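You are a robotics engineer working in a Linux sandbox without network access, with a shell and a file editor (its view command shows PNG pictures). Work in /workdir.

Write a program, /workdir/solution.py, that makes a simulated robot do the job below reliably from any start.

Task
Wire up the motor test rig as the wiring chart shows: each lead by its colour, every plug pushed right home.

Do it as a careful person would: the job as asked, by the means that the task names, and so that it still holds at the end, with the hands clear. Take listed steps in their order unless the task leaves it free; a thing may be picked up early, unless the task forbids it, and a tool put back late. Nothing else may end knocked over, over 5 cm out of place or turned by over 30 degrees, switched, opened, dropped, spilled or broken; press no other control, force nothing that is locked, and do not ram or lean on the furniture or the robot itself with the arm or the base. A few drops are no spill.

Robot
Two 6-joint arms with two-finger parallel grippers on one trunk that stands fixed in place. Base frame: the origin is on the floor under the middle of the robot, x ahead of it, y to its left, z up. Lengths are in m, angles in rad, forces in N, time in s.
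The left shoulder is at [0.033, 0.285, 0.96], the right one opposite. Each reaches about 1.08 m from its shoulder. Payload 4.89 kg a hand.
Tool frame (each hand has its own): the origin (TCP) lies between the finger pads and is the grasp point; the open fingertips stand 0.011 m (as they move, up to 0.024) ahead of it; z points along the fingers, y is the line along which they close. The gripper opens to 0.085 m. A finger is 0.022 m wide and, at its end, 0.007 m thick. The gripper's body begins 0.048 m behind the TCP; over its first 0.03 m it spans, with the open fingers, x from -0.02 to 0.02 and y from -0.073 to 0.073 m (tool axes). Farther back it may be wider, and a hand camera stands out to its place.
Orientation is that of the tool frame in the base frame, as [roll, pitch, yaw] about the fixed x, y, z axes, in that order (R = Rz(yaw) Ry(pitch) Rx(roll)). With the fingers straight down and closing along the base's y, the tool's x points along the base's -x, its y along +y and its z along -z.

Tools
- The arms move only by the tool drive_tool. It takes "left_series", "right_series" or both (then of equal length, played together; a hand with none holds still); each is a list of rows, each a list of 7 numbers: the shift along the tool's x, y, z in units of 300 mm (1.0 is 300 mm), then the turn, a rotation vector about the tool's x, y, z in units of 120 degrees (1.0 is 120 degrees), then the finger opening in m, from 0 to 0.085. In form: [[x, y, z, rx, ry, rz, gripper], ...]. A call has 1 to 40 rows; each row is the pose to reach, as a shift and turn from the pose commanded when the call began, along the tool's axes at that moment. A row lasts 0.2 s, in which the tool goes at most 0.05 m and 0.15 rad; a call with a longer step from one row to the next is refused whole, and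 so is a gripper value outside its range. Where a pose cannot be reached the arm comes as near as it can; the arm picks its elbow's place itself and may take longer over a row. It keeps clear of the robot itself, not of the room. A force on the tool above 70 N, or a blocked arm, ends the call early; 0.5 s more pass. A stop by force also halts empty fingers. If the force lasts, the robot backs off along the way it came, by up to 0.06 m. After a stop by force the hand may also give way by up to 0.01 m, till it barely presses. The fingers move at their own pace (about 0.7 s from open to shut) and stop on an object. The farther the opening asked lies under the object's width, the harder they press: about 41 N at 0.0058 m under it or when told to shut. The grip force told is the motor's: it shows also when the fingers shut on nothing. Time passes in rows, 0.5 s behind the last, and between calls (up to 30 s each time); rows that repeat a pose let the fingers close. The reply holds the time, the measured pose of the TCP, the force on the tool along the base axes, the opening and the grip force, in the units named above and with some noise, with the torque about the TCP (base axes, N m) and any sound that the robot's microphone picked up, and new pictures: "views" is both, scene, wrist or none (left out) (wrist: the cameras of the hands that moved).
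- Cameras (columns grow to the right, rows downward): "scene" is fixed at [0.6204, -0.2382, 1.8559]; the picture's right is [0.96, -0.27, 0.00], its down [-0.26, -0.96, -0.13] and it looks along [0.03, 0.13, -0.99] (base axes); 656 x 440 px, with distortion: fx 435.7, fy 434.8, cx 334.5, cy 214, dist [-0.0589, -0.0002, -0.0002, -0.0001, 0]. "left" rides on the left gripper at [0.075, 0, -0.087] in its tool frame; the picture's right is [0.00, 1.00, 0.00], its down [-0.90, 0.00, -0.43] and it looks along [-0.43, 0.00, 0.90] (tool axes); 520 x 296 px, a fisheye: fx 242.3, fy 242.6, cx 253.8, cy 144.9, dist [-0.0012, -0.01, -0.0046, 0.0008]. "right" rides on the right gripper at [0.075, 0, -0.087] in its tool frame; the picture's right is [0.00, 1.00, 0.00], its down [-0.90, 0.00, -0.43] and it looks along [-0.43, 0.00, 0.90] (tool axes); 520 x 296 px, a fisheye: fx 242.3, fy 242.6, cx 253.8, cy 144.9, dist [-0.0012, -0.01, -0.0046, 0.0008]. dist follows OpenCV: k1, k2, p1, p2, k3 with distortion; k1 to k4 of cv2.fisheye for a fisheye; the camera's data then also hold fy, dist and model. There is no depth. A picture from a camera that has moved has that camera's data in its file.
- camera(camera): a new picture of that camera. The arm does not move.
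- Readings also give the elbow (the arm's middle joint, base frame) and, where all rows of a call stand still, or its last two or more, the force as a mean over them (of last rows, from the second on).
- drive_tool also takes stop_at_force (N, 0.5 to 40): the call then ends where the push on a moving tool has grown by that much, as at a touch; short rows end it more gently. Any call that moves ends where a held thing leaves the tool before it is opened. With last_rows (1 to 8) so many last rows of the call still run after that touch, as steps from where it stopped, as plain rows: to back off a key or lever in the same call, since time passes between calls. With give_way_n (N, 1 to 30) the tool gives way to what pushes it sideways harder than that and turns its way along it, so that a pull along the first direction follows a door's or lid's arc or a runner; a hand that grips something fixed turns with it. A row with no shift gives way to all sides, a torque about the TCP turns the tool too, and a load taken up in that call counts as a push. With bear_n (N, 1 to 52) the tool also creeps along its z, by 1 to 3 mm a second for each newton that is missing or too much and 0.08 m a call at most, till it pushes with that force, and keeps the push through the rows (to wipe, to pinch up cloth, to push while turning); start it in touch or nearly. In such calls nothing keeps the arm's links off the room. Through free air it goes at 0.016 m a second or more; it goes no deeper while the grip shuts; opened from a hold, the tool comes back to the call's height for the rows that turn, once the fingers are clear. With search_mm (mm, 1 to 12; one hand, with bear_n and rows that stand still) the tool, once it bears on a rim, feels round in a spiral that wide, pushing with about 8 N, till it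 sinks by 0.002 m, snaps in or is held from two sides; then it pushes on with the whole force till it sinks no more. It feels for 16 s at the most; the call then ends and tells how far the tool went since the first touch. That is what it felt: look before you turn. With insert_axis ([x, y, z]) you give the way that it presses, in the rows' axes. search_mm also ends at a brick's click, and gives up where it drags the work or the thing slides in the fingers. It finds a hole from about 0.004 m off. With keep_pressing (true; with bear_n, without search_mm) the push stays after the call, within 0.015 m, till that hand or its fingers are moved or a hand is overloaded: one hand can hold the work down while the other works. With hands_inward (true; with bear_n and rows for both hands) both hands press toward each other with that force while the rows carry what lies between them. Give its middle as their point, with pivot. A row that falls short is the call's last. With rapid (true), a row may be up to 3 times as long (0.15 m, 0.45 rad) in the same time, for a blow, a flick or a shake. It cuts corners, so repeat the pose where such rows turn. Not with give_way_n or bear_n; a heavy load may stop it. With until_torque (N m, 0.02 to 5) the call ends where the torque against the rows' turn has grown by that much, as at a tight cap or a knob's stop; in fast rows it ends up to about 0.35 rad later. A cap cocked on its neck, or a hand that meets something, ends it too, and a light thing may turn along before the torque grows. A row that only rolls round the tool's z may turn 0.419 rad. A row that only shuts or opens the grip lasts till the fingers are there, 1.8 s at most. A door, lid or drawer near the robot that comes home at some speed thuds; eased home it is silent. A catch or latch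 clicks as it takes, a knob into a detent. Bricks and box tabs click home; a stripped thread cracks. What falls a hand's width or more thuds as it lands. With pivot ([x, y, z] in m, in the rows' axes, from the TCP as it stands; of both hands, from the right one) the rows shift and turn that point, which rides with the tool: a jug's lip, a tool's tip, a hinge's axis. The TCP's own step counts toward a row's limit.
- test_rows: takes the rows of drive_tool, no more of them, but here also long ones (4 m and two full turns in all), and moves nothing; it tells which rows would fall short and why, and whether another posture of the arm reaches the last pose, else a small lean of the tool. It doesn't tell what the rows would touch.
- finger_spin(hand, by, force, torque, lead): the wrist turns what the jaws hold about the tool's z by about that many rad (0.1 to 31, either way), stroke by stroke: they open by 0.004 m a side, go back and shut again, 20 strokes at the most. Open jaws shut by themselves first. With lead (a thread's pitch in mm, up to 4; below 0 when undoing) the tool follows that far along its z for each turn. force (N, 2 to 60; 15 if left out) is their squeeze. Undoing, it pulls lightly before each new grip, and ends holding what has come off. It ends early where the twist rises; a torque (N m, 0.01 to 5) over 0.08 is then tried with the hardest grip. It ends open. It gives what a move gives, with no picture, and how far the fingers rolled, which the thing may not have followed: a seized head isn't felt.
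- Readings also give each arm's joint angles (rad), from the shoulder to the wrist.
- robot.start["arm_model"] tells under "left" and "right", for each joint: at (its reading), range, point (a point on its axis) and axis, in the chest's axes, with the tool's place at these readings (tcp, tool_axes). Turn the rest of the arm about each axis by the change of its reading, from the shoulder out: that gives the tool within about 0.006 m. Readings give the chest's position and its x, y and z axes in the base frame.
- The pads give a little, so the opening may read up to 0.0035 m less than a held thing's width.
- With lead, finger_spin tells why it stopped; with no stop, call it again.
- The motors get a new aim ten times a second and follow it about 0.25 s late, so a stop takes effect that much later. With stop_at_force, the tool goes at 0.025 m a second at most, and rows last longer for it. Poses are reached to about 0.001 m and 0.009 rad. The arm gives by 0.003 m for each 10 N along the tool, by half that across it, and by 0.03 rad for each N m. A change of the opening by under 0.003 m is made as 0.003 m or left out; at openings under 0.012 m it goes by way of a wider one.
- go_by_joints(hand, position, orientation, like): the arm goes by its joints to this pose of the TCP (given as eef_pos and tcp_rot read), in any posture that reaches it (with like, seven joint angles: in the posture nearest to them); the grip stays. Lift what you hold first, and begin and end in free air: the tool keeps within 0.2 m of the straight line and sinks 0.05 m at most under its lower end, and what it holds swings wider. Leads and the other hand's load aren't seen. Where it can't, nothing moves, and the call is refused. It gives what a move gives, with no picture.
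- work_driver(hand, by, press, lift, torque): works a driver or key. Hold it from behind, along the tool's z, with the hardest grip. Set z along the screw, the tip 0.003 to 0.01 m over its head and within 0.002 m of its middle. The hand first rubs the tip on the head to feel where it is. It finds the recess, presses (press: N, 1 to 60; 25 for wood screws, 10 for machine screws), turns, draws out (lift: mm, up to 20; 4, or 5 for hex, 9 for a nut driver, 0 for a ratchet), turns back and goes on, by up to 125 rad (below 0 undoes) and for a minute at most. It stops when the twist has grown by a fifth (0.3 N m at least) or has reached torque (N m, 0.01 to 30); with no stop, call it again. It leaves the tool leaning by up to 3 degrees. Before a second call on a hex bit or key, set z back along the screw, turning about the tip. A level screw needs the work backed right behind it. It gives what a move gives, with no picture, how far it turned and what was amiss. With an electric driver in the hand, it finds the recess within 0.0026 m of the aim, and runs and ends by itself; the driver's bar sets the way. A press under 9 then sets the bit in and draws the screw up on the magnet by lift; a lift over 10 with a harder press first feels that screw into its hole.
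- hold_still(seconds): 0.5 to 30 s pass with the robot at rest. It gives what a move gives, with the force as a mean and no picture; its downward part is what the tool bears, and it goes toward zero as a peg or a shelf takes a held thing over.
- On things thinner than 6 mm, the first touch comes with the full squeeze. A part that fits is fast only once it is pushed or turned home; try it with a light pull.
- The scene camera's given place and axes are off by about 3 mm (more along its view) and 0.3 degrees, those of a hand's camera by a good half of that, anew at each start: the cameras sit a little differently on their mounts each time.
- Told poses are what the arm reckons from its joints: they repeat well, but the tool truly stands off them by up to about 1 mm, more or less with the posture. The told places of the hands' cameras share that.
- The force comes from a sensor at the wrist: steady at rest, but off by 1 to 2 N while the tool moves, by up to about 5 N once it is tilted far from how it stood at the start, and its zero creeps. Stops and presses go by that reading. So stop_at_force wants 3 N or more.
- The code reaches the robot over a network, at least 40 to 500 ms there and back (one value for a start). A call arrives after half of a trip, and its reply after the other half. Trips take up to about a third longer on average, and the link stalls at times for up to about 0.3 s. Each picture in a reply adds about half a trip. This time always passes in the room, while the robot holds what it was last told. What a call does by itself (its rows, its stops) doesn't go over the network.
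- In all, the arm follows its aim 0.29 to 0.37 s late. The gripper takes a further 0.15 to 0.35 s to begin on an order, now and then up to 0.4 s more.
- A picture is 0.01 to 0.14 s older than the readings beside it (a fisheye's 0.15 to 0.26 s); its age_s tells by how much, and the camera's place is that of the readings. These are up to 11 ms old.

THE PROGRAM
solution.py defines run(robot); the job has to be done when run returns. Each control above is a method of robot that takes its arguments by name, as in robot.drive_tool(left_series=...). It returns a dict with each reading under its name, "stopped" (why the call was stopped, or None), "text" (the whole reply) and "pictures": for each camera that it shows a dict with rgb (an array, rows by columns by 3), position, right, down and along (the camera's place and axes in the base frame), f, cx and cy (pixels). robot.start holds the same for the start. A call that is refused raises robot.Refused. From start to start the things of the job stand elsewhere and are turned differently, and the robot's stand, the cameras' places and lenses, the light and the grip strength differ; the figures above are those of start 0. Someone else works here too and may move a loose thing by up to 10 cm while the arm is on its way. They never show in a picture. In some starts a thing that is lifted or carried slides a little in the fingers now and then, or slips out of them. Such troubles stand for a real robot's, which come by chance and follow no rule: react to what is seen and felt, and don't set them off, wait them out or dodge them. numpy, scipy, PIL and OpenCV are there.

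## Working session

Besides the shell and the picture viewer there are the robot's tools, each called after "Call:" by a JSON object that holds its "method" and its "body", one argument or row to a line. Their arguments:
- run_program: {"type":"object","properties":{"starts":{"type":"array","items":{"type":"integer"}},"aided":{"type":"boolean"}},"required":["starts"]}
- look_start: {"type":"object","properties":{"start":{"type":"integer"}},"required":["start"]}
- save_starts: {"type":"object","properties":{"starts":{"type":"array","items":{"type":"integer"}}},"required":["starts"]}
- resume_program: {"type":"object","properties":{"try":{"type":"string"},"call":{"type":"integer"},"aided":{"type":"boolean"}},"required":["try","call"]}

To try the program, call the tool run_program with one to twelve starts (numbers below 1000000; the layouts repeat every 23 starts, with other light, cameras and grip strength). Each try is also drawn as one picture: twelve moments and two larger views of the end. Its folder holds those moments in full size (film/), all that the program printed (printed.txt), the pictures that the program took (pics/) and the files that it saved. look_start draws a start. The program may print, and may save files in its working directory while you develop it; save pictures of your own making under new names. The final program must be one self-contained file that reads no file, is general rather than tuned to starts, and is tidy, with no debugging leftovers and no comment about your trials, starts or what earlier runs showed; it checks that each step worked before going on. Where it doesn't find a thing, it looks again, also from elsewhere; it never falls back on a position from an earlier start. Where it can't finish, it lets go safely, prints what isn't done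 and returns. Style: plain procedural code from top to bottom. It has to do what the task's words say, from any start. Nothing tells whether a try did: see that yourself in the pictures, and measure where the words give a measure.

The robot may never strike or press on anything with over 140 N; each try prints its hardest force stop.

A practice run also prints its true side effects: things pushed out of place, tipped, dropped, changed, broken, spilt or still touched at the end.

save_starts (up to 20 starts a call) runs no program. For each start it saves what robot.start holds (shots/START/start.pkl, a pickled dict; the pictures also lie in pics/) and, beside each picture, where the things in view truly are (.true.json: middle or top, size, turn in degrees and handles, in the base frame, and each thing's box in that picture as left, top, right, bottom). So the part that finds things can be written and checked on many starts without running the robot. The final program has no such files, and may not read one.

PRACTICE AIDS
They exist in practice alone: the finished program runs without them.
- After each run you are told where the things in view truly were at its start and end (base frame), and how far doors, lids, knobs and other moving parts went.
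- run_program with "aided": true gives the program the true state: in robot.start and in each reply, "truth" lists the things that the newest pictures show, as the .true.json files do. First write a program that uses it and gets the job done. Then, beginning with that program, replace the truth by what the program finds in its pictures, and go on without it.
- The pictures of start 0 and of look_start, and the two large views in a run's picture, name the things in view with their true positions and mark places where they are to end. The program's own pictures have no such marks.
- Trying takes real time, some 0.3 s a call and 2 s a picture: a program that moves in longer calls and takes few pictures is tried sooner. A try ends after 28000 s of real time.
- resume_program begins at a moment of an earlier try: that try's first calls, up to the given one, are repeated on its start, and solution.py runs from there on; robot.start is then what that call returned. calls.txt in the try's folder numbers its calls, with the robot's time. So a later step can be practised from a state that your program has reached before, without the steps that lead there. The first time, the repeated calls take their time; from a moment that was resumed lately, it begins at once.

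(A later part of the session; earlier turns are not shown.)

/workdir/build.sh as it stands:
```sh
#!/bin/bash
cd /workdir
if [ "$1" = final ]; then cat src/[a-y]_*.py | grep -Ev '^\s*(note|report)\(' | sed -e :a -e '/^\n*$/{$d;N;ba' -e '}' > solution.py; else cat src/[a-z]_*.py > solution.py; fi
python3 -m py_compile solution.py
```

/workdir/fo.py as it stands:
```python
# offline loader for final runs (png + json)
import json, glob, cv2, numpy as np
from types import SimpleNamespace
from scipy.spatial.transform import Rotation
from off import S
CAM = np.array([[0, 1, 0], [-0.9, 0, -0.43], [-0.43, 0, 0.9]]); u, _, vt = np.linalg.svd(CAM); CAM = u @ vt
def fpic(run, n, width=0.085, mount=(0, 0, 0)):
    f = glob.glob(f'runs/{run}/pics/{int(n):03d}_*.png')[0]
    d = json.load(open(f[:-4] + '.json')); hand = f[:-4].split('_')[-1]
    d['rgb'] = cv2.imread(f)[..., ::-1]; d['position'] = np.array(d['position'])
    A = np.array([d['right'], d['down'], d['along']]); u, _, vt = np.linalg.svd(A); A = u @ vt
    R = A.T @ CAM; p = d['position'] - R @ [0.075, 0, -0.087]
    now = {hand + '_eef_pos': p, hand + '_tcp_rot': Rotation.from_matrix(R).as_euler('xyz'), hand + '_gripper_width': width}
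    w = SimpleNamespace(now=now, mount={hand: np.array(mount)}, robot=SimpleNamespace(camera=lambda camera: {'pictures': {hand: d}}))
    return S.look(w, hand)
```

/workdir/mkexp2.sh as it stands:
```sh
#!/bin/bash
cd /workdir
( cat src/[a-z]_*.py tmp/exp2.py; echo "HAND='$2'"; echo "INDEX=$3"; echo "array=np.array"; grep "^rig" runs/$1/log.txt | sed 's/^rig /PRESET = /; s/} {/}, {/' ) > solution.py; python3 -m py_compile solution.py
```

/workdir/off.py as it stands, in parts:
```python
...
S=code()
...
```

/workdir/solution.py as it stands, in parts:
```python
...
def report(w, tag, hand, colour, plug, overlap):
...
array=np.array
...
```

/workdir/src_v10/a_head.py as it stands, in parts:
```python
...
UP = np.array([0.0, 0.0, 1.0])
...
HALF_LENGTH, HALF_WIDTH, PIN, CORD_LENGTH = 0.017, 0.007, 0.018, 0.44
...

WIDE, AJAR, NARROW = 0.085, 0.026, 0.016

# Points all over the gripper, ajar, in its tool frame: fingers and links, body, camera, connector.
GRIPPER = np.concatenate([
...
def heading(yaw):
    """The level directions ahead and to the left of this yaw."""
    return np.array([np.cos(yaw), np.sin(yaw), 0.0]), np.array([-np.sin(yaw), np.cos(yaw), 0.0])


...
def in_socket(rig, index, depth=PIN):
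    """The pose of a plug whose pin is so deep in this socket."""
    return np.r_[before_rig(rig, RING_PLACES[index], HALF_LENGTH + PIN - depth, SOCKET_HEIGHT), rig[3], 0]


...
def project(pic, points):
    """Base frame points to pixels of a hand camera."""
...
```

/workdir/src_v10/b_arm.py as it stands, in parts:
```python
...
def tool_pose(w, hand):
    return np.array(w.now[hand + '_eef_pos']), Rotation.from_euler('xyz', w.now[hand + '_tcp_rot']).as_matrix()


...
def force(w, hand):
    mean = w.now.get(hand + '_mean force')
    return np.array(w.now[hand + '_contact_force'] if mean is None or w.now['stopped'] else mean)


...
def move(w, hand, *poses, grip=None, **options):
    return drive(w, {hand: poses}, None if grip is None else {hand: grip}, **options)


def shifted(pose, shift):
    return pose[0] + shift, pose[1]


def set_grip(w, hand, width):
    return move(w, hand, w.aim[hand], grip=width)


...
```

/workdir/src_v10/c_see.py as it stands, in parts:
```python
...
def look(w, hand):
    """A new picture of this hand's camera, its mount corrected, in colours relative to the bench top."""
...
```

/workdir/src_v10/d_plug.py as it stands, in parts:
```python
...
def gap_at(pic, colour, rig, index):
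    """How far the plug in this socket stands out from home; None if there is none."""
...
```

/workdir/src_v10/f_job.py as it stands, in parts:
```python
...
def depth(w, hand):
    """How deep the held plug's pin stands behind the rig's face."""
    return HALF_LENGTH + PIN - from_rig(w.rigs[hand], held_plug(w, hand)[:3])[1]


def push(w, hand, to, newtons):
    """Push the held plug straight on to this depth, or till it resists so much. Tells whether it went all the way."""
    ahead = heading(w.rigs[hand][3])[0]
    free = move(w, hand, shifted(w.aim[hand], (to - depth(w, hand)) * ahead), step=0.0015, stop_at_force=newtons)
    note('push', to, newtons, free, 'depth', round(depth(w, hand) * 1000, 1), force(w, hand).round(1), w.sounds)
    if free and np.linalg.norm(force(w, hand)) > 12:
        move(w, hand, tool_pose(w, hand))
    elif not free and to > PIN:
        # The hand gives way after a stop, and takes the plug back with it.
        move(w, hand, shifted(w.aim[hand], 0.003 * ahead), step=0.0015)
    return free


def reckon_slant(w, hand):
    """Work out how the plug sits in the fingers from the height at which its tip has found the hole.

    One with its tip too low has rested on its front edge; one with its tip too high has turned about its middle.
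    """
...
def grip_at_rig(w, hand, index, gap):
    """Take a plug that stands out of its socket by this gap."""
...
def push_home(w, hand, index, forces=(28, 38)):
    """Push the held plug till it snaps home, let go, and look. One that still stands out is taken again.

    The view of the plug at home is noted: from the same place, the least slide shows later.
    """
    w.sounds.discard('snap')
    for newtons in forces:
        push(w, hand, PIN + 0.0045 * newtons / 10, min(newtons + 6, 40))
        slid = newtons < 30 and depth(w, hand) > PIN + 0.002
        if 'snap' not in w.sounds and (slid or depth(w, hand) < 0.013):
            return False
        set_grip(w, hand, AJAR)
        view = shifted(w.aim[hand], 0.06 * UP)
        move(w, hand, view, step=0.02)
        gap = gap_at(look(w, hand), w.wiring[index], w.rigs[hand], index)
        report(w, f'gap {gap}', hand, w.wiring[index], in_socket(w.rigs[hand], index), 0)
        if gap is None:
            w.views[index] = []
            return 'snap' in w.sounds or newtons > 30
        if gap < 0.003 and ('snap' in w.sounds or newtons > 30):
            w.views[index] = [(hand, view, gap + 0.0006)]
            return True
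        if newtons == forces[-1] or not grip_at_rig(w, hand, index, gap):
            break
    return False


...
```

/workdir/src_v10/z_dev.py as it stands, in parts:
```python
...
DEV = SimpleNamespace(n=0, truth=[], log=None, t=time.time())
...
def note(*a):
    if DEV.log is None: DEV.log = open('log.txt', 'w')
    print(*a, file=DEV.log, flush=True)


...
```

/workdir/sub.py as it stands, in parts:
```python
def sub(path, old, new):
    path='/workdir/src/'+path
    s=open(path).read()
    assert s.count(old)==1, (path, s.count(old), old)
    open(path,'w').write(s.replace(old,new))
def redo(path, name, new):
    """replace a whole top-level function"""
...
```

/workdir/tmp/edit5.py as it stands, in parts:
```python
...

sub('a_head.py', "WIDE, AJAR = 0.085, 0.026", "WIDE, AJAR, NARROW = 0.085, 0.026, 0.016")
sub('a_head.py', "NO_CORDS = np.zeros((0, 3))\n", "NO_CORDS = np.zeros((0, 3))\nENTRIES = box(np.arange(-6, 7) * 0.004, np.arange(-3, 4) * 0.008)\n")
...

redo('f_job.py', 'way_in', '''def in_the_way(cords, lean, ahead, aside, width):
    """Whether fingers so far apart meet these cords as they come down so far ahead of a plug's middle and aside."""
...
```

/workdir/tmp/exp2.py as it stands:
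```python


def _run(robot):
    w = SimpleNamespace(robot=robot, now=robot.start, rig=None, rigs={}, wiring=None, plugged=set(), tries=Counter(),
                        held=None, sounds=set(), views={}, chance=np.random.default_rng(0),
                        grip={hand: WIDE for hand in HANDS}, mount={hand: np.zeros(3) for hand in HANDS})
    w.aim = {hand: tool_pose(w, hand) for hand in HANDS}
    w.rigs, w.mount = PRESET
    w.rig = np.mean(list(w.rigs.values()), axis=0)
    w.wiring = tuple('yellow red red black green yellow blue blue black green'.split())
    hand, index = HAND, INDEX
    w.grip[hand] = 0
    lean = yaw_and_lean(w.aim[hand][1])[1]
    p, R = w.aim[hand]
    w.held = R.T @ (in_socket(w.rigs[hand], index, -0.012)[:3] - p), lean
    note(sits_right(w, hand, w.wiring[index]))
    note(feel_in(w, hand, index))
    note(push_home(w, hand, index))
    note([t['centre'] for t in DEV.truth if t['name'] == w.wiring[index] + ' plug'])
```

View /workdir/tmp/pv.png

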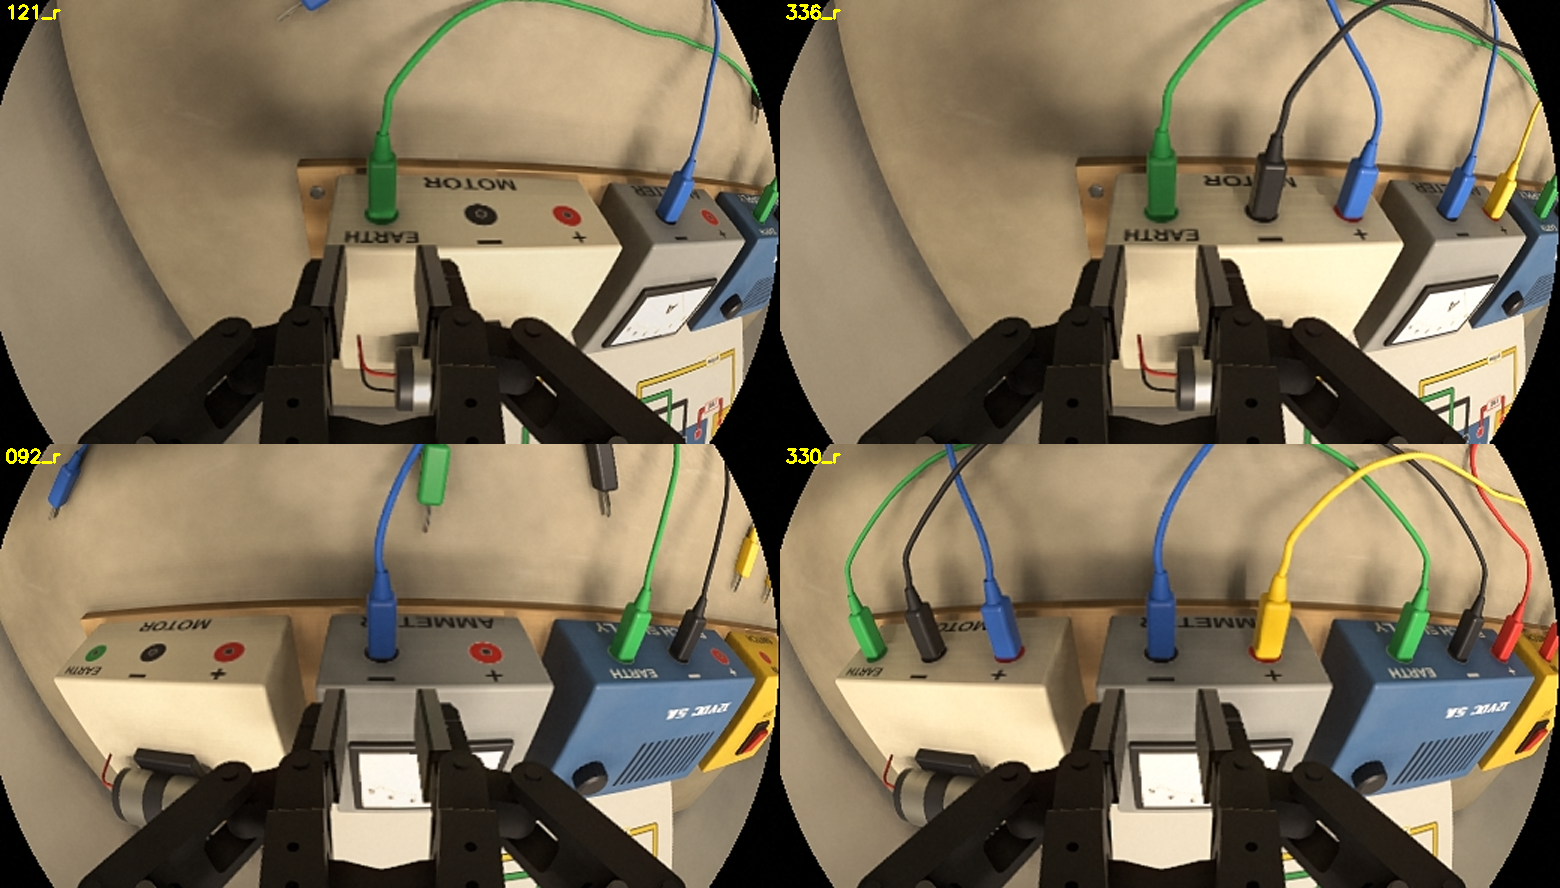

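```bash
cd /workdir && cat > t59.py <<'E'
import re,glob,numpy as np
rows=[]
for d in sorted(glob.glob('runs/0[123][0-9]_*')):
    if int(d[5:8]) not in (19,24,25,30): continue
    L=open(d+'/log.txt').read().split('\n')
    R=[]
    for i,l in enumerate(L):
        if not l.startswith('push 0.0306') or 'snap' not in l: continue
        g=next((x for x in L[i:i+8] if ' gap ' in x),None)
        if g is None or 'None' in g: continue
        nxt=L[i+1]; F=re.search(r' F\[(.*?)\]',nxt); prev=next(x for x in L[i::-1] if x.startswith('      c'))
        R.append((d[5:],g.split()[3],g.split()[4],l.split()[3],float(l.split()[5]),float(g.split()[2])*1000,float(re.search(r'\[(.*?)\]',l)[1].split()[0]),float(F[1].split()[0]) if F else 0, float(re.search(r' e\[(.*?)\]',nxt)[1].split()[0]) if F else 0))
    rows+=R
import collections
# remove colour and run/hand bias
g=np.array([r[5] for r in rows])
for _ in range(5):
    for key in (lambda r:r[2],lambda r:(r[0],r[1])):
        ks=[key(r) for r in rows]
        for k in set(ks):
            m=np.array([x==k for x in ks]); g[m]-=np.median(g[m])
for f in ('True','False'):
    m=np.array([r[3]==f for r in rows]); print(f,m.sum(),np.percentile(g[m],[0,5,50,90,95,99,100]).round(2))
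for r,x in zip(rows,g):
    if x>0.55: print(r,round(x,2))
m=[r for r in rows if r[3]=='False']
print('force after repush',np.percentile([r[7] for r in m],[0,5,25,50,75,95,100]))
print('force at end of free push',np.percentile([r[6] for r in rows if r[3]=='True'],[0,5,25,50,75,95,100]))
E
python3 t59.py
```

```text
True 296 [-2.63 -0.7   0.    0.46  0.65  1.18  1.84]
False 171 [-1.59 -0.66  0.    0.43  0.58  0.88  0.98]
('019_start165', 'l', 'red', 'True', 22.6, -0.1593132808315051, -29.1, -2.0, 0.0) 0.94
('019_start166', 'l', 'red', 'True', 21.8, 0.03609446564210514, -31.4, -5.0, 0.0) 0.61
('019_start167', 'l', 'black', 'True', 22.0, -1.339444149801694, -30.4, -3.0, 0.0) 0.79
('019_start173', 'l', 'red', 'True', 22.5, -0.5565133962601686, -29.6, -3.0, 0.0) 0.92
('019_start180', 'r', 'black', 'True', 22.0, -0.6724387058975011, -31.3, -3.0, 0.0) 1.23
('024_start1012', 'r', 'black', 'False', 18.6, -1.308172500500148, -3.5, -11.0, -3.0) 0.56
('024_start1014', 'r', 'black', 'False', 19.7, -0.9180903510439264, -4.4, -12.0, -2.9) 0.83
('024_start1015', 'r', 'green', 'False', 19.1, 0.28176177787318446, -2.6, -11.0, -2.9) 0.88
('024_start1016', 'r', 'yellow', 'False', 19.6, 0.6355273476408608, -1.8, -11.0, -2.9) 0.6
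('024_start1016', 'l', 'red', 'False', 19.6, -0.47255966861910886, -4.2, -11.0, -2.9) 0.73
('024_start1020', 'l', 'red', 'True', 22.5, -0.5626245980543294, -26.5, -2.0, 0.0) 0.71
('024_start1021', 'l', 'red', 'True', 22.9, -0.11613578380573891, -29.5, -3.0, 0.0) 0.66
('024_start1032', 'r', 'yellow', 'True', 23.5, 2.299868250543232, -27.5, -2.0, 0.0) 1.84
('025_start2007', 'l', 'red', 'False', 19.1, -0.5128808959433893, -3.4, -13.0, -3.0) 0.65
('025_start2009', 'r', 'black', 'False', 19.3, -1.307042370888998, -5.8, -15.0, -2.9) 0.63
('025_start2011', 'l', 'red', 'True', 22.3, -0.0055949894104748155, -29.0, -3.0, 0.0) 0.94
('025_start2015', 'r', 'green', 'False', 19.3, -0.07693667394583631, -1.4, -12.0, -2.9) 0.98
('025_start2015', 'r', 'black', 'False', 18.2, -1.3191246058323822, -2.1, -12.0, -3.1) 0.88
('025_start2017', 'r', 'green', 'True', 20.9, 0.6698763257756424, -34.0, -2.0, -0.1) 1.18
('025_start2017', 'l', 'red', 'True', 22.2, -0.6108541706753081, -29.1, -5.0, 0.0) 0.62
('025_start2017', 'r', 'yellow', 'True', 20.5, 1.3929771146981436, -34.4, 0.0, 0.0) 1.16
('025_start2019', 'r', 'yellow', 'True', 22.7, 1.0921365134912535, -30.3, -3.0, 0.0) 1.18
('030_start3000', 'l', 'black', 'True', 22.9, -1.271983645084511, -28.7, -2.0, 0.0) 0.98
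('030_start3000', 'r', 'green', 'True', 22.0, -0.004235221596919636, -31.4, -2.0, 0.0) 0.58
('030_start3000', 'r', 'yellow', 'True', 22.8, 0.8269917153909089, -28.5, -3.0, 0.0) 0.67
('030_start3004', 'r', 'green', 'False', 20.2, -0.0512168234782992, -1.7, -9.0, -2.9) 0.71
('030_start3004', 'r', 'yellow', 'True', 20.2, 0.7029954359188615, -34.2, -2.0, 0.0) 0.73
('030_start3004', 'l', 'red', 'True', 20.2, -0.4895071674984944, -35.4, -3.0, 0.0) 0.74
('030_start3008', 'r', 'yellow', 'True', 20.3, 0.7176094083329726, -34.8, -2.0, 0.0) 0.65
force after repush [-17. -15. -13. -13. -12. -11.  -9.]
force at end of free push [-36.6  -35.05 -33.1  -30.85 -29.4  -27.5  -21.4 ]
```

```bash
cd /workdir && ls runs/038*/pics | tail -4; cat > t60.py <<'E'
from fo import *
import glob
array=np.array
rigs,mount=eval(open('runs/037_start3023/log.txt').read()[4:].replace('} {','}, {'))
n=int(sorted(glob.glob('runs/038_start3023/pics/*.png'))[-1].split('/')[-1][:3])
for run,k in (('038_start3023',n),('037_start3023',121),('037_start3023',314),('037_start3023',336)):
    pic=fpic(run,k,0.026,mount['right']); print(run,k,pic['tool'][0].round(4),S.gap_at(pic,'green',rigs['right'],9)*1000)
    c=S.project(pic,S.in_socket(rigs['right'],9)[:3])
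    M=np.array([[6,0,300-6*c[0]],[0,6,350-6*c[1]]])
    im=cv2.warpAffine(np.ascontiguousarray(pic['rgb'][...,::-1]),M,(500,600),flags=cv2.INTER_CUBIC)
    for y in range(0,600,50): cv2.line(im,(0,y),(40,y),(0,0,255),1); cv2.line(im,(460,y),(500,y),(0,0,255),1)
    globals().setdefault('ims',[]).append(im)
cv2.imwrite('tmp/pv.png',np.hstack(ims[:3]))
E
python3 t60.py
```

```text
115_right.json
115_right.png
122_right.json
122_right.png
038_start3023 122 [ 0.8361 -0.3505  0.8731] -1.5545332506729082
037_start3023 121 [ 0.8351 -0.3509  0.8725] 0.02033042584972597
037_start3023 314 [ 0.8379 -0.3506  0.8716] -0.17224831821855205
037_start3023 336 [ 0.8373 -0.3509  0.8722] -0.07407771317988546
```

View /workdir/tmp/pv.png

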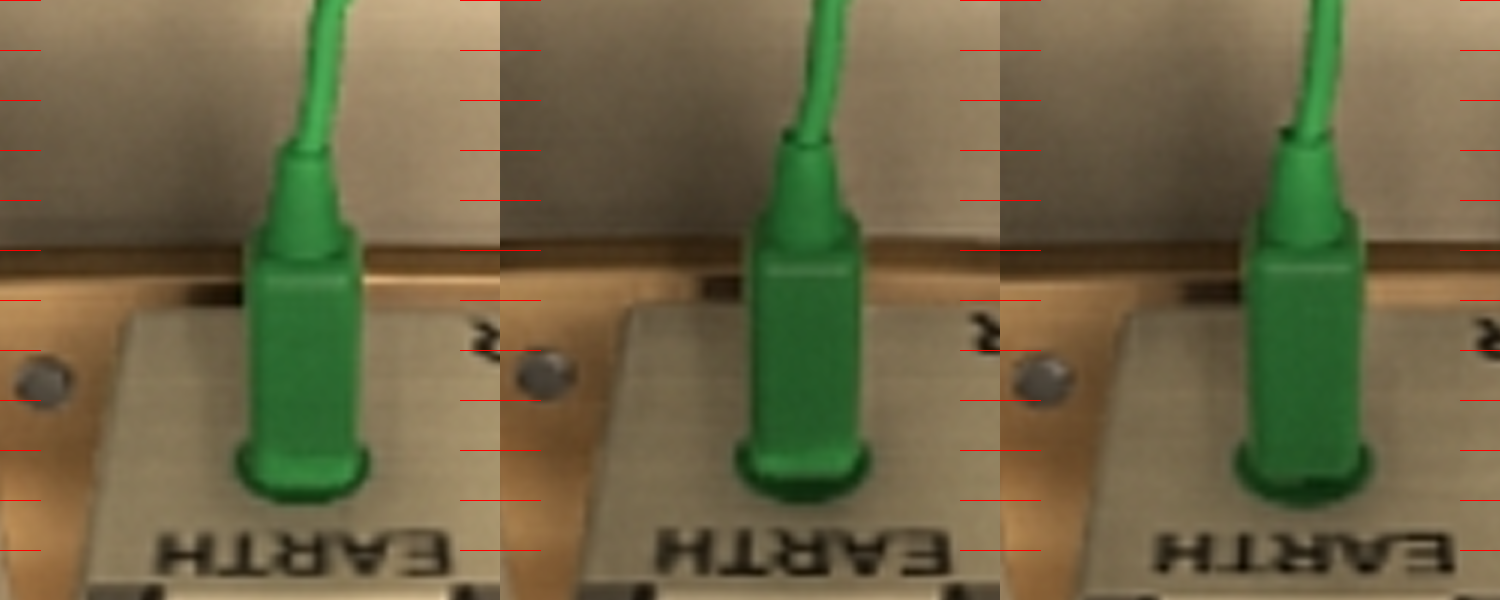

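```bash
cd /workdir && cp tmp/exp2.py tmp/exp2_base.py && python3 - <<'E'
s=open('/workdir/tmp/exp2.py').read()
s=s.replace("    note(push_home(w, hand, index))\n","""    push(w, hand, PIN + 0.0126, 40)
    ahead = heading(w.rigs[hand][3])[0]
    def step(d):
        move(w, hand, shifted(w.aim[hand], d * ahead), step=0.0015, hold=3)
        note('STEP', d, round(depth(w, hand) * 1000, 2), force(w, hand).round(1), w.sounds)
    for d in [-0.001] * 4 + [0.001] * 10:
        step(d)
    move(w, hand, tool_pose(w, hand))
    for d in [-0.001] * 3 + [0.001] * 5:
        step(d)
    set_grip(w, hand, AJAR)
    move(w, hand, shifted(w.aim[hand], 0.06 * UP), step=0.02)
    note('gap', gap_at(look(w, hand), w.wiring[index], w.rigs[hand], index))
""")
open('/workdir/tmp/exp2.py','w').write(s)
E
./mkexp2.sh 037_start3023 right 9
```

```text
(no output)
```

Call:
{"method": "resume_program", "body": {
  "try": "037_start3023",
  "call": 91,
  "aided": true
}}

```text
start 3023: the program ran to its end; ended at 222 s after 30 calls; force stops 0; side effects: none; picture: runs/039_start3023/film.png
truly, at the start (base frame, m): red lead middle [0.642, 0.312, 0.743]; red plug middle [0.759, 0.373, 0.747], turned -78.0 degrees; red plug middle [0.773, 0.301, 0.747], turned -77.0 degrees; yellow lead middle [0.674, 0.199, 0.743]; yellow plug middle [0.802, 0.223, 0.747], turned -93.0 degrees; yellow plug middle [0.799, 0.151, 0.747], turned -92.0 degrees; black lead middle [0.636, -0.056, 0.743]; black plug middle [0.731, 0.036, 0.747], turned -62.0 degrees; black plug middle [0.765, -0.028, 0.747], turned -62.0 degrees; green lead middle [0.607, -0.241, 0.742]; green plug middle [0.706, -0.155, 0.747], turned -65.0 degrees; green plug middle [0.737, -0.22, 0.747],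 turned -66.0 degrees; blue lead middle [0.658, -0.297, 0.744]; blue plug middle [0.789, -0.32, 0.747], turned -115.0 degrees; blue plug middle [0.757, -0.385, 0.747], turned -115.0 degrees
truly, at the end (base frame, m): red lead middle [0.642, 0.312, 0.743]; red plug middle [0.759, 0.373, 0.747], turned -78.0 degrees; red plug middle [0.773, 0.301, 0.747], turned -77.0 degrees; yellow lead middle [0.674, 0.199, 0.743]; yellow plug middle [0.802, 0.223, 0.747], turned -93.0 degrees; yellow plug middle [0.799, 0.151, 0.747], turned -92.0 degrees; black lead middle [0.69, 0.0, 0.753]; black plug middle [0.854, 0.045, 0.792], turned -90.0 degrees; black plug middle [0.766, -0.028, 0.747], turned -70.0 degrees; green lead middle [0.765, -0.182, 0.759]; green plug middle [0.854, -0.011, 0.792], turned -90.0 degrees; green plug middle [0.854, -0.351, 0.792], turned -90.0 degrees; blue lead middle [0.699, -0.216, 0.751]; blue plug middle [0.854, -0.158, 0.792], turned -90.0 degrees; blue plug middle [0.754, -0.385, 0.747], turned -149.0 degrees; radio tuning knob middle [0.531, 0.701, 0.906], turned to 0.0 degrees (shut 0.0, open 270.0)
truly, parts that move: radio tuning knob turns from 0 (shut) to 270 (open) degrees: 0 at the start, 0 to 0 on the way, 0 at the end
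```

```bash
cd /workdir && grep -v "^      c" runs/039*/log.txt | cut -c1-260
```

```text
  p001 front r green [ 0.815 -0.352  0.792 -0.009 -0.003] ov 0.94 err [ 0.9  0.2  0.5 -0.5 -1.2] held-err [-0.5  0.5  0.7 -0.2 -1. ]
True
push 0.011 10 True depth 10.7 [-3.2  0.4  1.6] set()
True
      TEXT ['heard: snap'] 'snap'
push 0.0306 40 True depth 20.3 [-35.6  -1.4   5.9] {'snap'}
STEP -0.001 20.22 [ 3.7 -2.2 -0.5] {'snap'}
STEP -0.001 20.16 [ 6.9 -1.7 -0.9] {'snap'}
STEP -0.001 19.66 [ 7.5 -1.2 -1. ] {'snap'}
STEP -0.001 18.69 [ 7.8 -0.8 -1. ] {'snap'}
STEP 0.001 18.72 [ 4.3 -1.9 -0.2] {'snap'}
STEP 0.001 18.68 [ 1.  -2.8  0.4] {'snap'}
STEP 0.001 18.72 [-3.1 -1.9  1. ] {'snap'}
STEP 0.001 18.68 [-6.6 -2.3  1.4] {'snap'}
STEP 0.001 18.68 [-7.  -2.3  1.4] {'snap'}
STEP 0.001 20.24 [-8.2 -3.2  0.8] {'snap'}
STEP 0.001 20.51 [-10.4  -3.3   1.2] {'snap'}
STEP 0.001 20.49 [-14.9  -1.9   2. ] {'snap'}
STEP 0.001 20.55 [-17.9  -2.6   2.4] {'snap'}
STEP 0.001 20.51 [-20.9  -3.4   3. ] {'snap'}
STEP -0.001 20.45 [-0.4 -3.2 -0.5] {'snap'}
STEP -0.001 20.49 [ 2.8 -2.6 -1. ] {'snap'}
STEP -0.001 20.41 [ 5.9 -1.8 -1.5] {'snap'}
STEP 0.001 20.41 [ 5.8 -1.9 -1.5] {'snap'}
STEP 0.001 20.45 [ 3.8 -2.6 -2.5] {'snap'}
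STEP 0.001 20.45 [-0.2 -3.4 -0.4] {'snap'}
STEP 0.001 20.49 [-4.  -2.2  0.3] {'snap'}
STEP 0.001 20.45 [-7.2 -2.8  0.8] {'snap'}
gap -0.0015390440890128507
[[0.854, -0.011, 0.792], [0.854, -0.351, 0.792]]
real time 85
```

```bash
cd /workdir && python3 - <<'E'
from sub import *
redo('f_job.py','push','''def push(w, hand, to, newtons):
    """Push the held plug straight on to this depth, or till it resists so much. Tells whether it went all the way."""
    ahead = heading(w.rigs[hand][3])[0]
    free = move(w, hand, shifted(w.aim[hand], (to - depth(w, hand)) * ahead), step=0.0015, stop_at_force=newtons)
    note('push', to, newtons, free, 'depth', round(depth(w, hand) * 1000, 1), force(w, hand).round(1), w.sounds)
    return free


def bear(w, hand, newtons):
    """Let the arm, which gives like a spring, press the held plug into the rig with about this force."""
    ahead = heading(w.rigs[hand][3])[0]
    for _ in range(3):
        missing = newtons + force(w, hand) @ ahead
        if abs(missing) > 3:
            move(w, hand, shifted(w.aim[hand], ARM_GIVE * missing * ahead), step=0.003)
    note('bear', newtons, force(w, hand).round(1))
''')
sub('f_job.py','''        push(w, hand, PIN + 0.0045 * newtons / 10, min(newtons + 6, 40))
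''','''        if not push(w, hand, PIN + 1.5 * ARM_GIVE * newtons, 40):
            # The hand gives way after a stop, and takes the plug back with it.
            bear(w, hand, 18)
        bear(w, hand, 4)
''')
sub('a_head.py','WIDE, AJAR, NARROW = 0.085, 0.026, 0.016\n','WIDE, AJAR, NARROW = 0.085, 0.026, 0.016\nARM_GIVE = 0.0003\n')
s=open('/workdir/tmp/exp2_base.py').read()
s=s.replace("    note(push_home(w, hand, index))\n","""    note(push_home(w, hand, index))
    note([t['centre'] for t in DEV.truth if t['name'] == w.wiring[index] + ' plug'])
    for _ in range(4):
        note(grip_at_rig(w, hand, index, 0.0), push_home(w, hand, index, (38, 40)))
        note([t['centre'] for t in DEV.truth if t['name'] == w.wiring[index] + ' plug'])
""")
open('/workdir/tmp/exp2.py','w').write(s)
E
sed -n '/^def push_home/,/^def inspect/p' src/f_job.py; ./mkexp2.sh 037_start3023 right 9
```

```text
def push_home(w, hand, index, forces=(28, 38)):
    """Push the held plug till it snaps home, let go, and look. One that still stands out is taken again.

    The view of the plug at home is noted: from the same place, the least slide shows later.
    """
    w.sounds.discard('snap')
    for newtons in forces:
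        if not push(w, hand, PIN + 1.5 * ARM_GIVE * newtons, 40):
            # The hand gives way after a stop, and takes the plug back with it.
            bear(w, hand, 18)
        bear(w, hand, 4)
        slid = newtons < 30 and depth(w, hand) > PIN + 0.002
        if 'snap' not in w.sounds and (slid or depth(w, hand) < 0.013):
            return False
        set_grip(w, hand, AJAR)
        view = shifted(w.aim[hand], 0.06 * UP)
        move(w, hand, view, step=0.02)
        gap = gap_at(look(w, hand), w.wiring[index], w.rigs[hand], index)
        report(w, f'gap {gap}', hand, w.wiring[index], in_socket(w.rigs[hand], index), 0)
        if gap is None:
            w.views[index] = []
            return 'snap' in w.sounds or newtons > 30
        if gap < 0.003 and ('snap' in w.sounds or newtons > 30):
            w.views[index] = [(hand, view, gap + 0.0006)]
            return True
        if newtons == forces[-1] or not grip_at_rig(w, hand, index, gap):
            break
    return False


def inspect(w, index):
```

Call:
{"method": "resume_program", "body": {
  "try": "037_start3023",
  "call": 91,
  "aided": true
}}

```text
start 3023: the program ran to its end; ended at 264 s after 52 calls; force stops 0; side effects: none; picture: runs/040_start3023/film.png
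truly, at the start (base frame, m): red lead middle [0.642, 0.312, 0.743]; red plug middle [0.759, 0.373, 0.747], turned -78.0 degrees; red plug middle [0.773, 0.301, 0.747], turned -77.0 degrees; yellow lead middle [0.674, 0.199, 0.743]; yellow plug middle [0.802, 0.223, 0.747], turned -93.0 degrees; yellow plug middle [0.799, 0.151, 0.747], turned -92.0 degrees; black lead middle [0.636, -0.056, 0.743]; black plug middle [0.731, 0.036, 0.747], turned -62.0 degrees; black plug middle [0.765, -0.028, 0.747], turned -62.0 degrees; green lead middle [0.607, -0.241, 0.742]; green plug middle [0.706, -0.155, 0.747], turned -65.0 degrees; green plug middle [0.737, -0.22, 0.747], turned -66.0 degrees; blue lead middle [0.658, -0.297, 0.744]; blue plug middle [0.789, -0.32, 0.747], turned -115.0 degrees; blue plug middle [0.757, -0.385, 0.747], turned -115.0 degrees
truly, at the end (base frame, m): red lead middle [0.642, 0.312, 0.743]; red plug middle [0.759, 0.373, 0.747], turned -78.0 degrees; red plug middle [0.773, 0.301, 0.747], turned -77.0 degrees; yellow lead middle [0.674, 0.199, 0.743]; yellow plug middle [0.802, 0.223, 0.747], turned -93.0 degrees; yellow plug middle [0.799, 0.151, 0.747], turned -92.0 degrees; black lead middle [0.69, 0.0, 0.753]; black plug middle [0.854, 0.045, 0.792], turned -90.0 degrees; black plug middle [0.766, -0.028, 0.747], turned -70.0 degrees; green lead middle [0.765, -0.182, 0.759]; green plug middle [0.854, -0.011, 0.792], turned -90.0 degrees; green plug middle [0.854, -0.351, 0.792], turned -90.0 degrees; blue lead middle [0.699, -0.216, 0.751]; blue plug middle [0.854, -0.158, 0.792], turned -90.0 degrees; blue plug middle [0.754, -0.385, 0.747], turned -149.0 degrees; radio tuning knob middle [0.531, 0.701, 0.906], turned to 0.0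 degrees (shut 0.0, open 270.0)
truly, parts that move: radio tuning knob turns from 0 (shut) to 270 (open) degrees: 0 at the start, 0 to 0 on the way, 0 at the end
```

```bash
cd /workdir && cat runs/040*/log.txt | cut -c1-200
```

```text
  p001 front r green [ 0.815 -0.352  0.792 -0.009 -0.003] ov 0.94 err [ 0.9  0.2  0.5 -0.5 -1.2] held-err [-0.5  0.5  0.7 -0.2 -1. ]
True
      c2 t176.2 r [ 0.826 -0.351  0.812] e[-0.4  1.   0.7] r[ 2. -2.  3.] F[-3.  0.  2.] w0.0139 
push 0.011 10 True depth 10.7 [-3.2  0.4  2. ] set()
True
      TEXT ['heard: snap'] 'snap'
      c3 t180.2 r [ 0.836 -0.351  0.812] e[-10.2   0.9   0.3] r[ 2. 22.  3.] F[-35.  -1.   6.] w0.0139 
push 0.0306 40 True depth 20.3 [-35.3  -1.2   5.9] {'snap'}
      c4 t182.1 r [ 0.836 -0.351  0.812] e[-1.   0.9  0. ] r[-0.  7.  3.] F[-5.  1.  1.] w0.0139 
bear 4 [-4.6  1.4  1. ]
      c5 t184.3 r [ 0.836 -0.351  0.812] e[-1.   0.9  0. ] r[-0.  7.  3.] F[-0. -0.  0.] w0.0260 
      c6 t186.1 r [ 0.837 -0.351  0.872] e[0.2 0.3 0.7] r[-0.  3.  3.] F[-0. -0. -0.] w0.0260 
  p002 gap -0.0011982981238839625 r green [ 0.844 -0.351  0.793 -0.     0.   ] ov 0.00 err [-1.5 -0.5  0.5 -0.   0. ]
True
[[0.854, -0.011, 0.792], [0.854, -0.351, 0.792]]
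      c8 t187.9 r [ 0.836 -0.351  0.864] e[0.4 0.9 0.4] r[3. 2. 2.] F[-0. -0.  0.] w0.0260 l [0.531 0.368 1.071] e[ 0.6 -0.7  0.1] r[-4.  0.  2.] F[ 0.  0. -0.] w0.0852 
      c9 t189.3 r [ 0.835 -0.352  0.863] e[-0.4 -0.2 -0.4] r[-4. -0.  1.] F[-0. -0.  0.] w0.0260 
      c10 t190.7 r [ 0.835 -0.352  0.833] e[-0.4 -0.3 -0.9] r[-4. -0.  1.] F[ 0. -0.  0.] w0.0260 
      c11 t193.2 r [ 0.836 -0.352  0.813] e[-0.  -0.2 -0.2] r[-4. -0.  1.] F[-0. -0.  0.] w0.0256 
      c12 t195.2 r [ 0.835 -0.351  0.814] e[-0.2  0.3  0.3] r[-3. -0.  3.] F[-1.  1.  1.] w0.0139 
      c13 t197.9 r [ 0.836 -0.351  0.814] e[-17.    0.3   0.5] r[-0. 16.  4.] F[-4.  2.  3.] w0.0139 stopped in row 10 (right hand): the force on the tool changed by as much as was asked; the
push 0.0351 40 False depth 17.9 [-4.2  2.3  2.7] set()
      c14 t199.5 r [ 0.836 -0.351  0.814] e[-3.9  0.1 -0.2] r[-3.  1.  1.] F[-17.   2.   4.] w0.0139 
bear 18 [-17.1   1.8   3.6]
      c15 t201.1 r [ 0.836 -0.351  0.814] e[-0.3  0.  -0.6] r[  4. -10.   1.] F[-4.  2.  1.] w0.0139 
bear 4 [-4.4  2.1  0.7]
      c16 t203.4 r [ 0.836 -0.351  0.814] e[-0.3  0.  -0.5] r[ 4. -8.  1.] F[-0. -0.  0.] w0.0256 
      c17 t205.4 r [ 0.836 -0.352  0.874] e[ 0.4 -0.6 -0.6] r[ -1. -19.   1.] F[-0. -1.  0.] w0.0256 
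  p003 gap -0.0010221425328762815 r green [ 0.844 -0.351  0.793 -0.     0.   ] ov 0.00 err [-1.5 -0.5  0.5 -0.   0. ]
True True
[[0.854, -0.011, 0.792], [0.854, -0.351, 0.792]]
      c19 t207.3 r [ 0.836 -0.352  0.863] e[-0.1 -0.6 -0.5] r[ -1. -12.  -3.] F[ 0. -0.  0.] w0.0256 l [0.531 0.368 1.071] e[ 0.4 -0.3  0.1] r[-4.  0.  2.] F[1. 0. 0.] w0.0852 
      c20 t208.7 r [ 0.836 -0.352  0.863] e[-0.  -0.5 -0.4] r[-2. -3.  5.] F[-0. -0.  0.] w0.0256 
      c21 t210.0 r [ 0.836 -0.352  0.834] e[ 0.8 -0.2  0.5] r[-2. -3.  5.] F[ 0. -0.  1.] w0.0256 
      c22 t212.6 r [ 0.837 -0.352  0.814] e[ 1.  -0.2  0. ] r[-2. -3.  5.] F[-0. -0.  0.] w0.0256 
      c23 t214.4 r [ 0.836 -0.351  0.814] e[0.9 0.3 0.1] r[ 1. -3.  7.] F[-0.  1.  1.] w0.0139 
      c24 t217.0 r [ 0.837 -0.351  0.814] e[-15.    0.4   0.4] r[ 2. 11.  2.] F[-5.  0.  3.] w0.0139 stopped in row 10 (right hand): the force on the tool changed by as much as was asked; the
push 0.0351 40 False depth 19.0 [-4.7  0.5  2.7] set()
      c25 t218.6 r [ 0.837 -0.351  0.814] e[-4.1  0.  -0.2] r[-2. -4.  2.] F[-18.   1.   5.] w0.0139 
bear 18 [-17.7   1.5   5.3]
      c26 t220.2 r [ 0.836 -0.351  0.814] e[-0.2 -0.1 -0.5] r[ -2. -12.   1.] F[-5.  2.  3.] w0.0139 
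bear 4 [-4.8  2.2  2.6]
      c27 t222.4 r [ 0.836 -0.351  0.814] e[-0.2 -0.1 -0.4] r[  0. -10.   2.] F[ 0. -0.  0.] w0.0256 
      c28 t224.1 r [ 0.837 -0.352  0.873] e[ 0.3 -0.5 -0.8] r[  0. -10.   2.] F[-0. -0.  0.] w0.0256 
  p004 gap -0.0011649049507412856 r green [ 0.844 -0.351  0.793 -0.     0.   ] ov 0.00 err [-1.5 -0.5  0.5 -0.   0. ]
True True
[[0.854, -0.011, 0.792], [0.854, -0.351, 0.792]]
      c30 t226.0 r [ 0.836 -0.352  0.863] e[ 0.7 -0.3 -0.6] r[ -5. -10.   4.] F[-0. -0.  0.] w0.0256 l [0.531 0.368 1.071] e[ 0.4 -0.3  0.1] r[-4.  0.  2.] F[ 1.  0. -0.] w0.0852 
      c31 t227.4 r [ 0.835 -0.352  0.863] e[-0.3 -0.8 -0.7] r[ 2. -8. -5.] F[ 0. -0.  0.] w0.0256 
      c32 t228.8 r [ 0.836 -0.351  0.864] e[0.4 0.7 0.5] r[ 2. -0. -5.] F[-0. -0.  0.] w0.0256 
      c33 t230.1 r [ 0.836 -0.351  0.834] e[0.1 0.8 0.7] r[ 2. -0. -5.] F[-0. -0.  0.] w0.0256 
      c34 t232.7 r [ 0.836 -0.351  0.814] e[0.1 0.5 0.4] r[ 2. -0. -5.] F[ 0. -0.  0.] w0.0256 
      c35 t234.7 r [ 0.836 -0.351  0.814] e[0.1 0.5 0.4] r[2. 0. 2.] F[-0. -1.  0.] w0.0139 
      c36 t237.4 r [ 0.836 -0.351  0.814] e[-16.6   0.4   0.8] r[ 1. 16. -1.] F[-4. -2.  2.] w0.0139 stopped in row 10 (right hand): the force on the tool changed by as much as was asked; the
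push 0.0351 40 False depth 18.0 [-3.8 -1.5  2.2] set()
      c37 t239.0 r [ 0.836 -0.351  0.814] e[-4.2  0.1 -0.1] r[ 1. -0. -2.] F[-17.  -2.   5.] w0.0139 
bear 18 [-17.   -2.1   5.2]
      c38 t240.6 r [ 0.836 -0.351  0.814] e[-0.4  0.1 -0.3] r[ 1. -7. -2.] F[-7. -1.  3.] w0.0139 
bear 4 [-6.6 -1.4  3.4]
      c39 t242.8 r [ 0.836 -0.351  0.814] e[-0.5  0.  -0.3] r[ 3. -9. -1.] F[ 0. -0.  0.] w0.0256 
      c40 t244.7 r [ 0.836 -0.351  0.874] e[ 0.   0.3 -0.5] r[ 3. -9. -1.] F[-0. -0. -0.] w0.0256 
  p005 gap -0.0013058203509764034 r green [ 0.844 -0.351  0.793 -0.     0.   ] ov 0.00 err [-1.5 -0.5  0.5 -0.   0. ]
True True
[[0.854, -0.011, 0.792], [0.854, -0.351, 0.792]]
      c42 t246.6 r [ 0.836 -0.351  0.863] e[-0.1  0.4 -0.4] r[ -2. -14.  -2.] F[-0. -0.  0.] w0.0256 l [0.531 0.368 1.071] e[ 0.4 -0.3  0.1] r[-4.  0.  2.] F[ 1.  0. -0.] w0.0852 
      c43 t248.0 r [ 0.836 -0.352  0.864] e[ 0.5 -0.6 -0.1] r[-0.  4.  6.] F[-0. -0.  0.] w0.0256 
      c44 t249.3 r [ 0.836 -0.352  0.833] e[ 0.9 -0.2 -0.7] r[-0.  4.  6.] F[-0. -0.  0.] w0.0256 
      c45 t251.9 r [ 0.836 -0.352  0.813] e[ 0.9 -0.3 -0.3] r[-0.  4.  6.] F[ 0. -0.  0.] w0.0256 
      c46 t253.9 r [ 0.836 -0.352  0.813] e[ 0.8 -0.  -0.2] r[2. 4. 6.] F[-0.  0.  0.] w0.0139 
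      c47 t256.6 r [ 0.837 -0.351  0.814] e[-15.2   0.2   0.1] r[ 3. 18.  3.] F[-4. -0.  2.] w0.0139 stopped in row 10 (right hand): the force on the tool changed by as much as was asked; the
push 0.0351 40 False depth 18.8 [-4.4 -0.2  2.5] set()
      c48 t258.1 r [ 0.837 -0.351  0.814] e[-4.2  0.  -0.2] r[-2. -6. -0.] F[-17.   1.   4.] w0.0139 
bear 18 [-16.7   1.    3.7]
      c49 t259.7 r [ 0.837 -0.351  0.813] e[-0.5  0.  -0.4] r[ -3. -10.  -1.] F[-7.  1.  2.] w0.0139 
bear 4 [-6.9  1.   1.5]
      c50 t261.9 r [ 0.837 -0.351  0.813] e[-0.5  0.  -0.4] r[ -2. -10.  -0.] F[ 0. -0.  0.] w0.0256 
      c51 t263.6 r [ 0.837 -0.352  0.874] e[-0.1 -0.3  0. ] r[ -4. -14.  -1.] F[-0. -1. -0.] w0.0256 
  p006 gap -0.0013160288083529266 r green [ 0.844 -0.351  0.793 -0.     0.   ] ov 0.00 err [-1.5 -0.5  0.5 -0.   0. ]
True True
[[0.854, -0.011, 0.792], [0.854, -0.351, 0.792]]
[[0.854, -0.011, 0.792], [0.854, -0.351, 0.792]]
real time 139
```

```bash
cd /workdir && cp -r src src_v11; ./build.sh final; cp solution.py tmp/final_v11.py; awk 'length>120' solution.py; grep -c "note(\|report(" solution.py
```

```text
0
```

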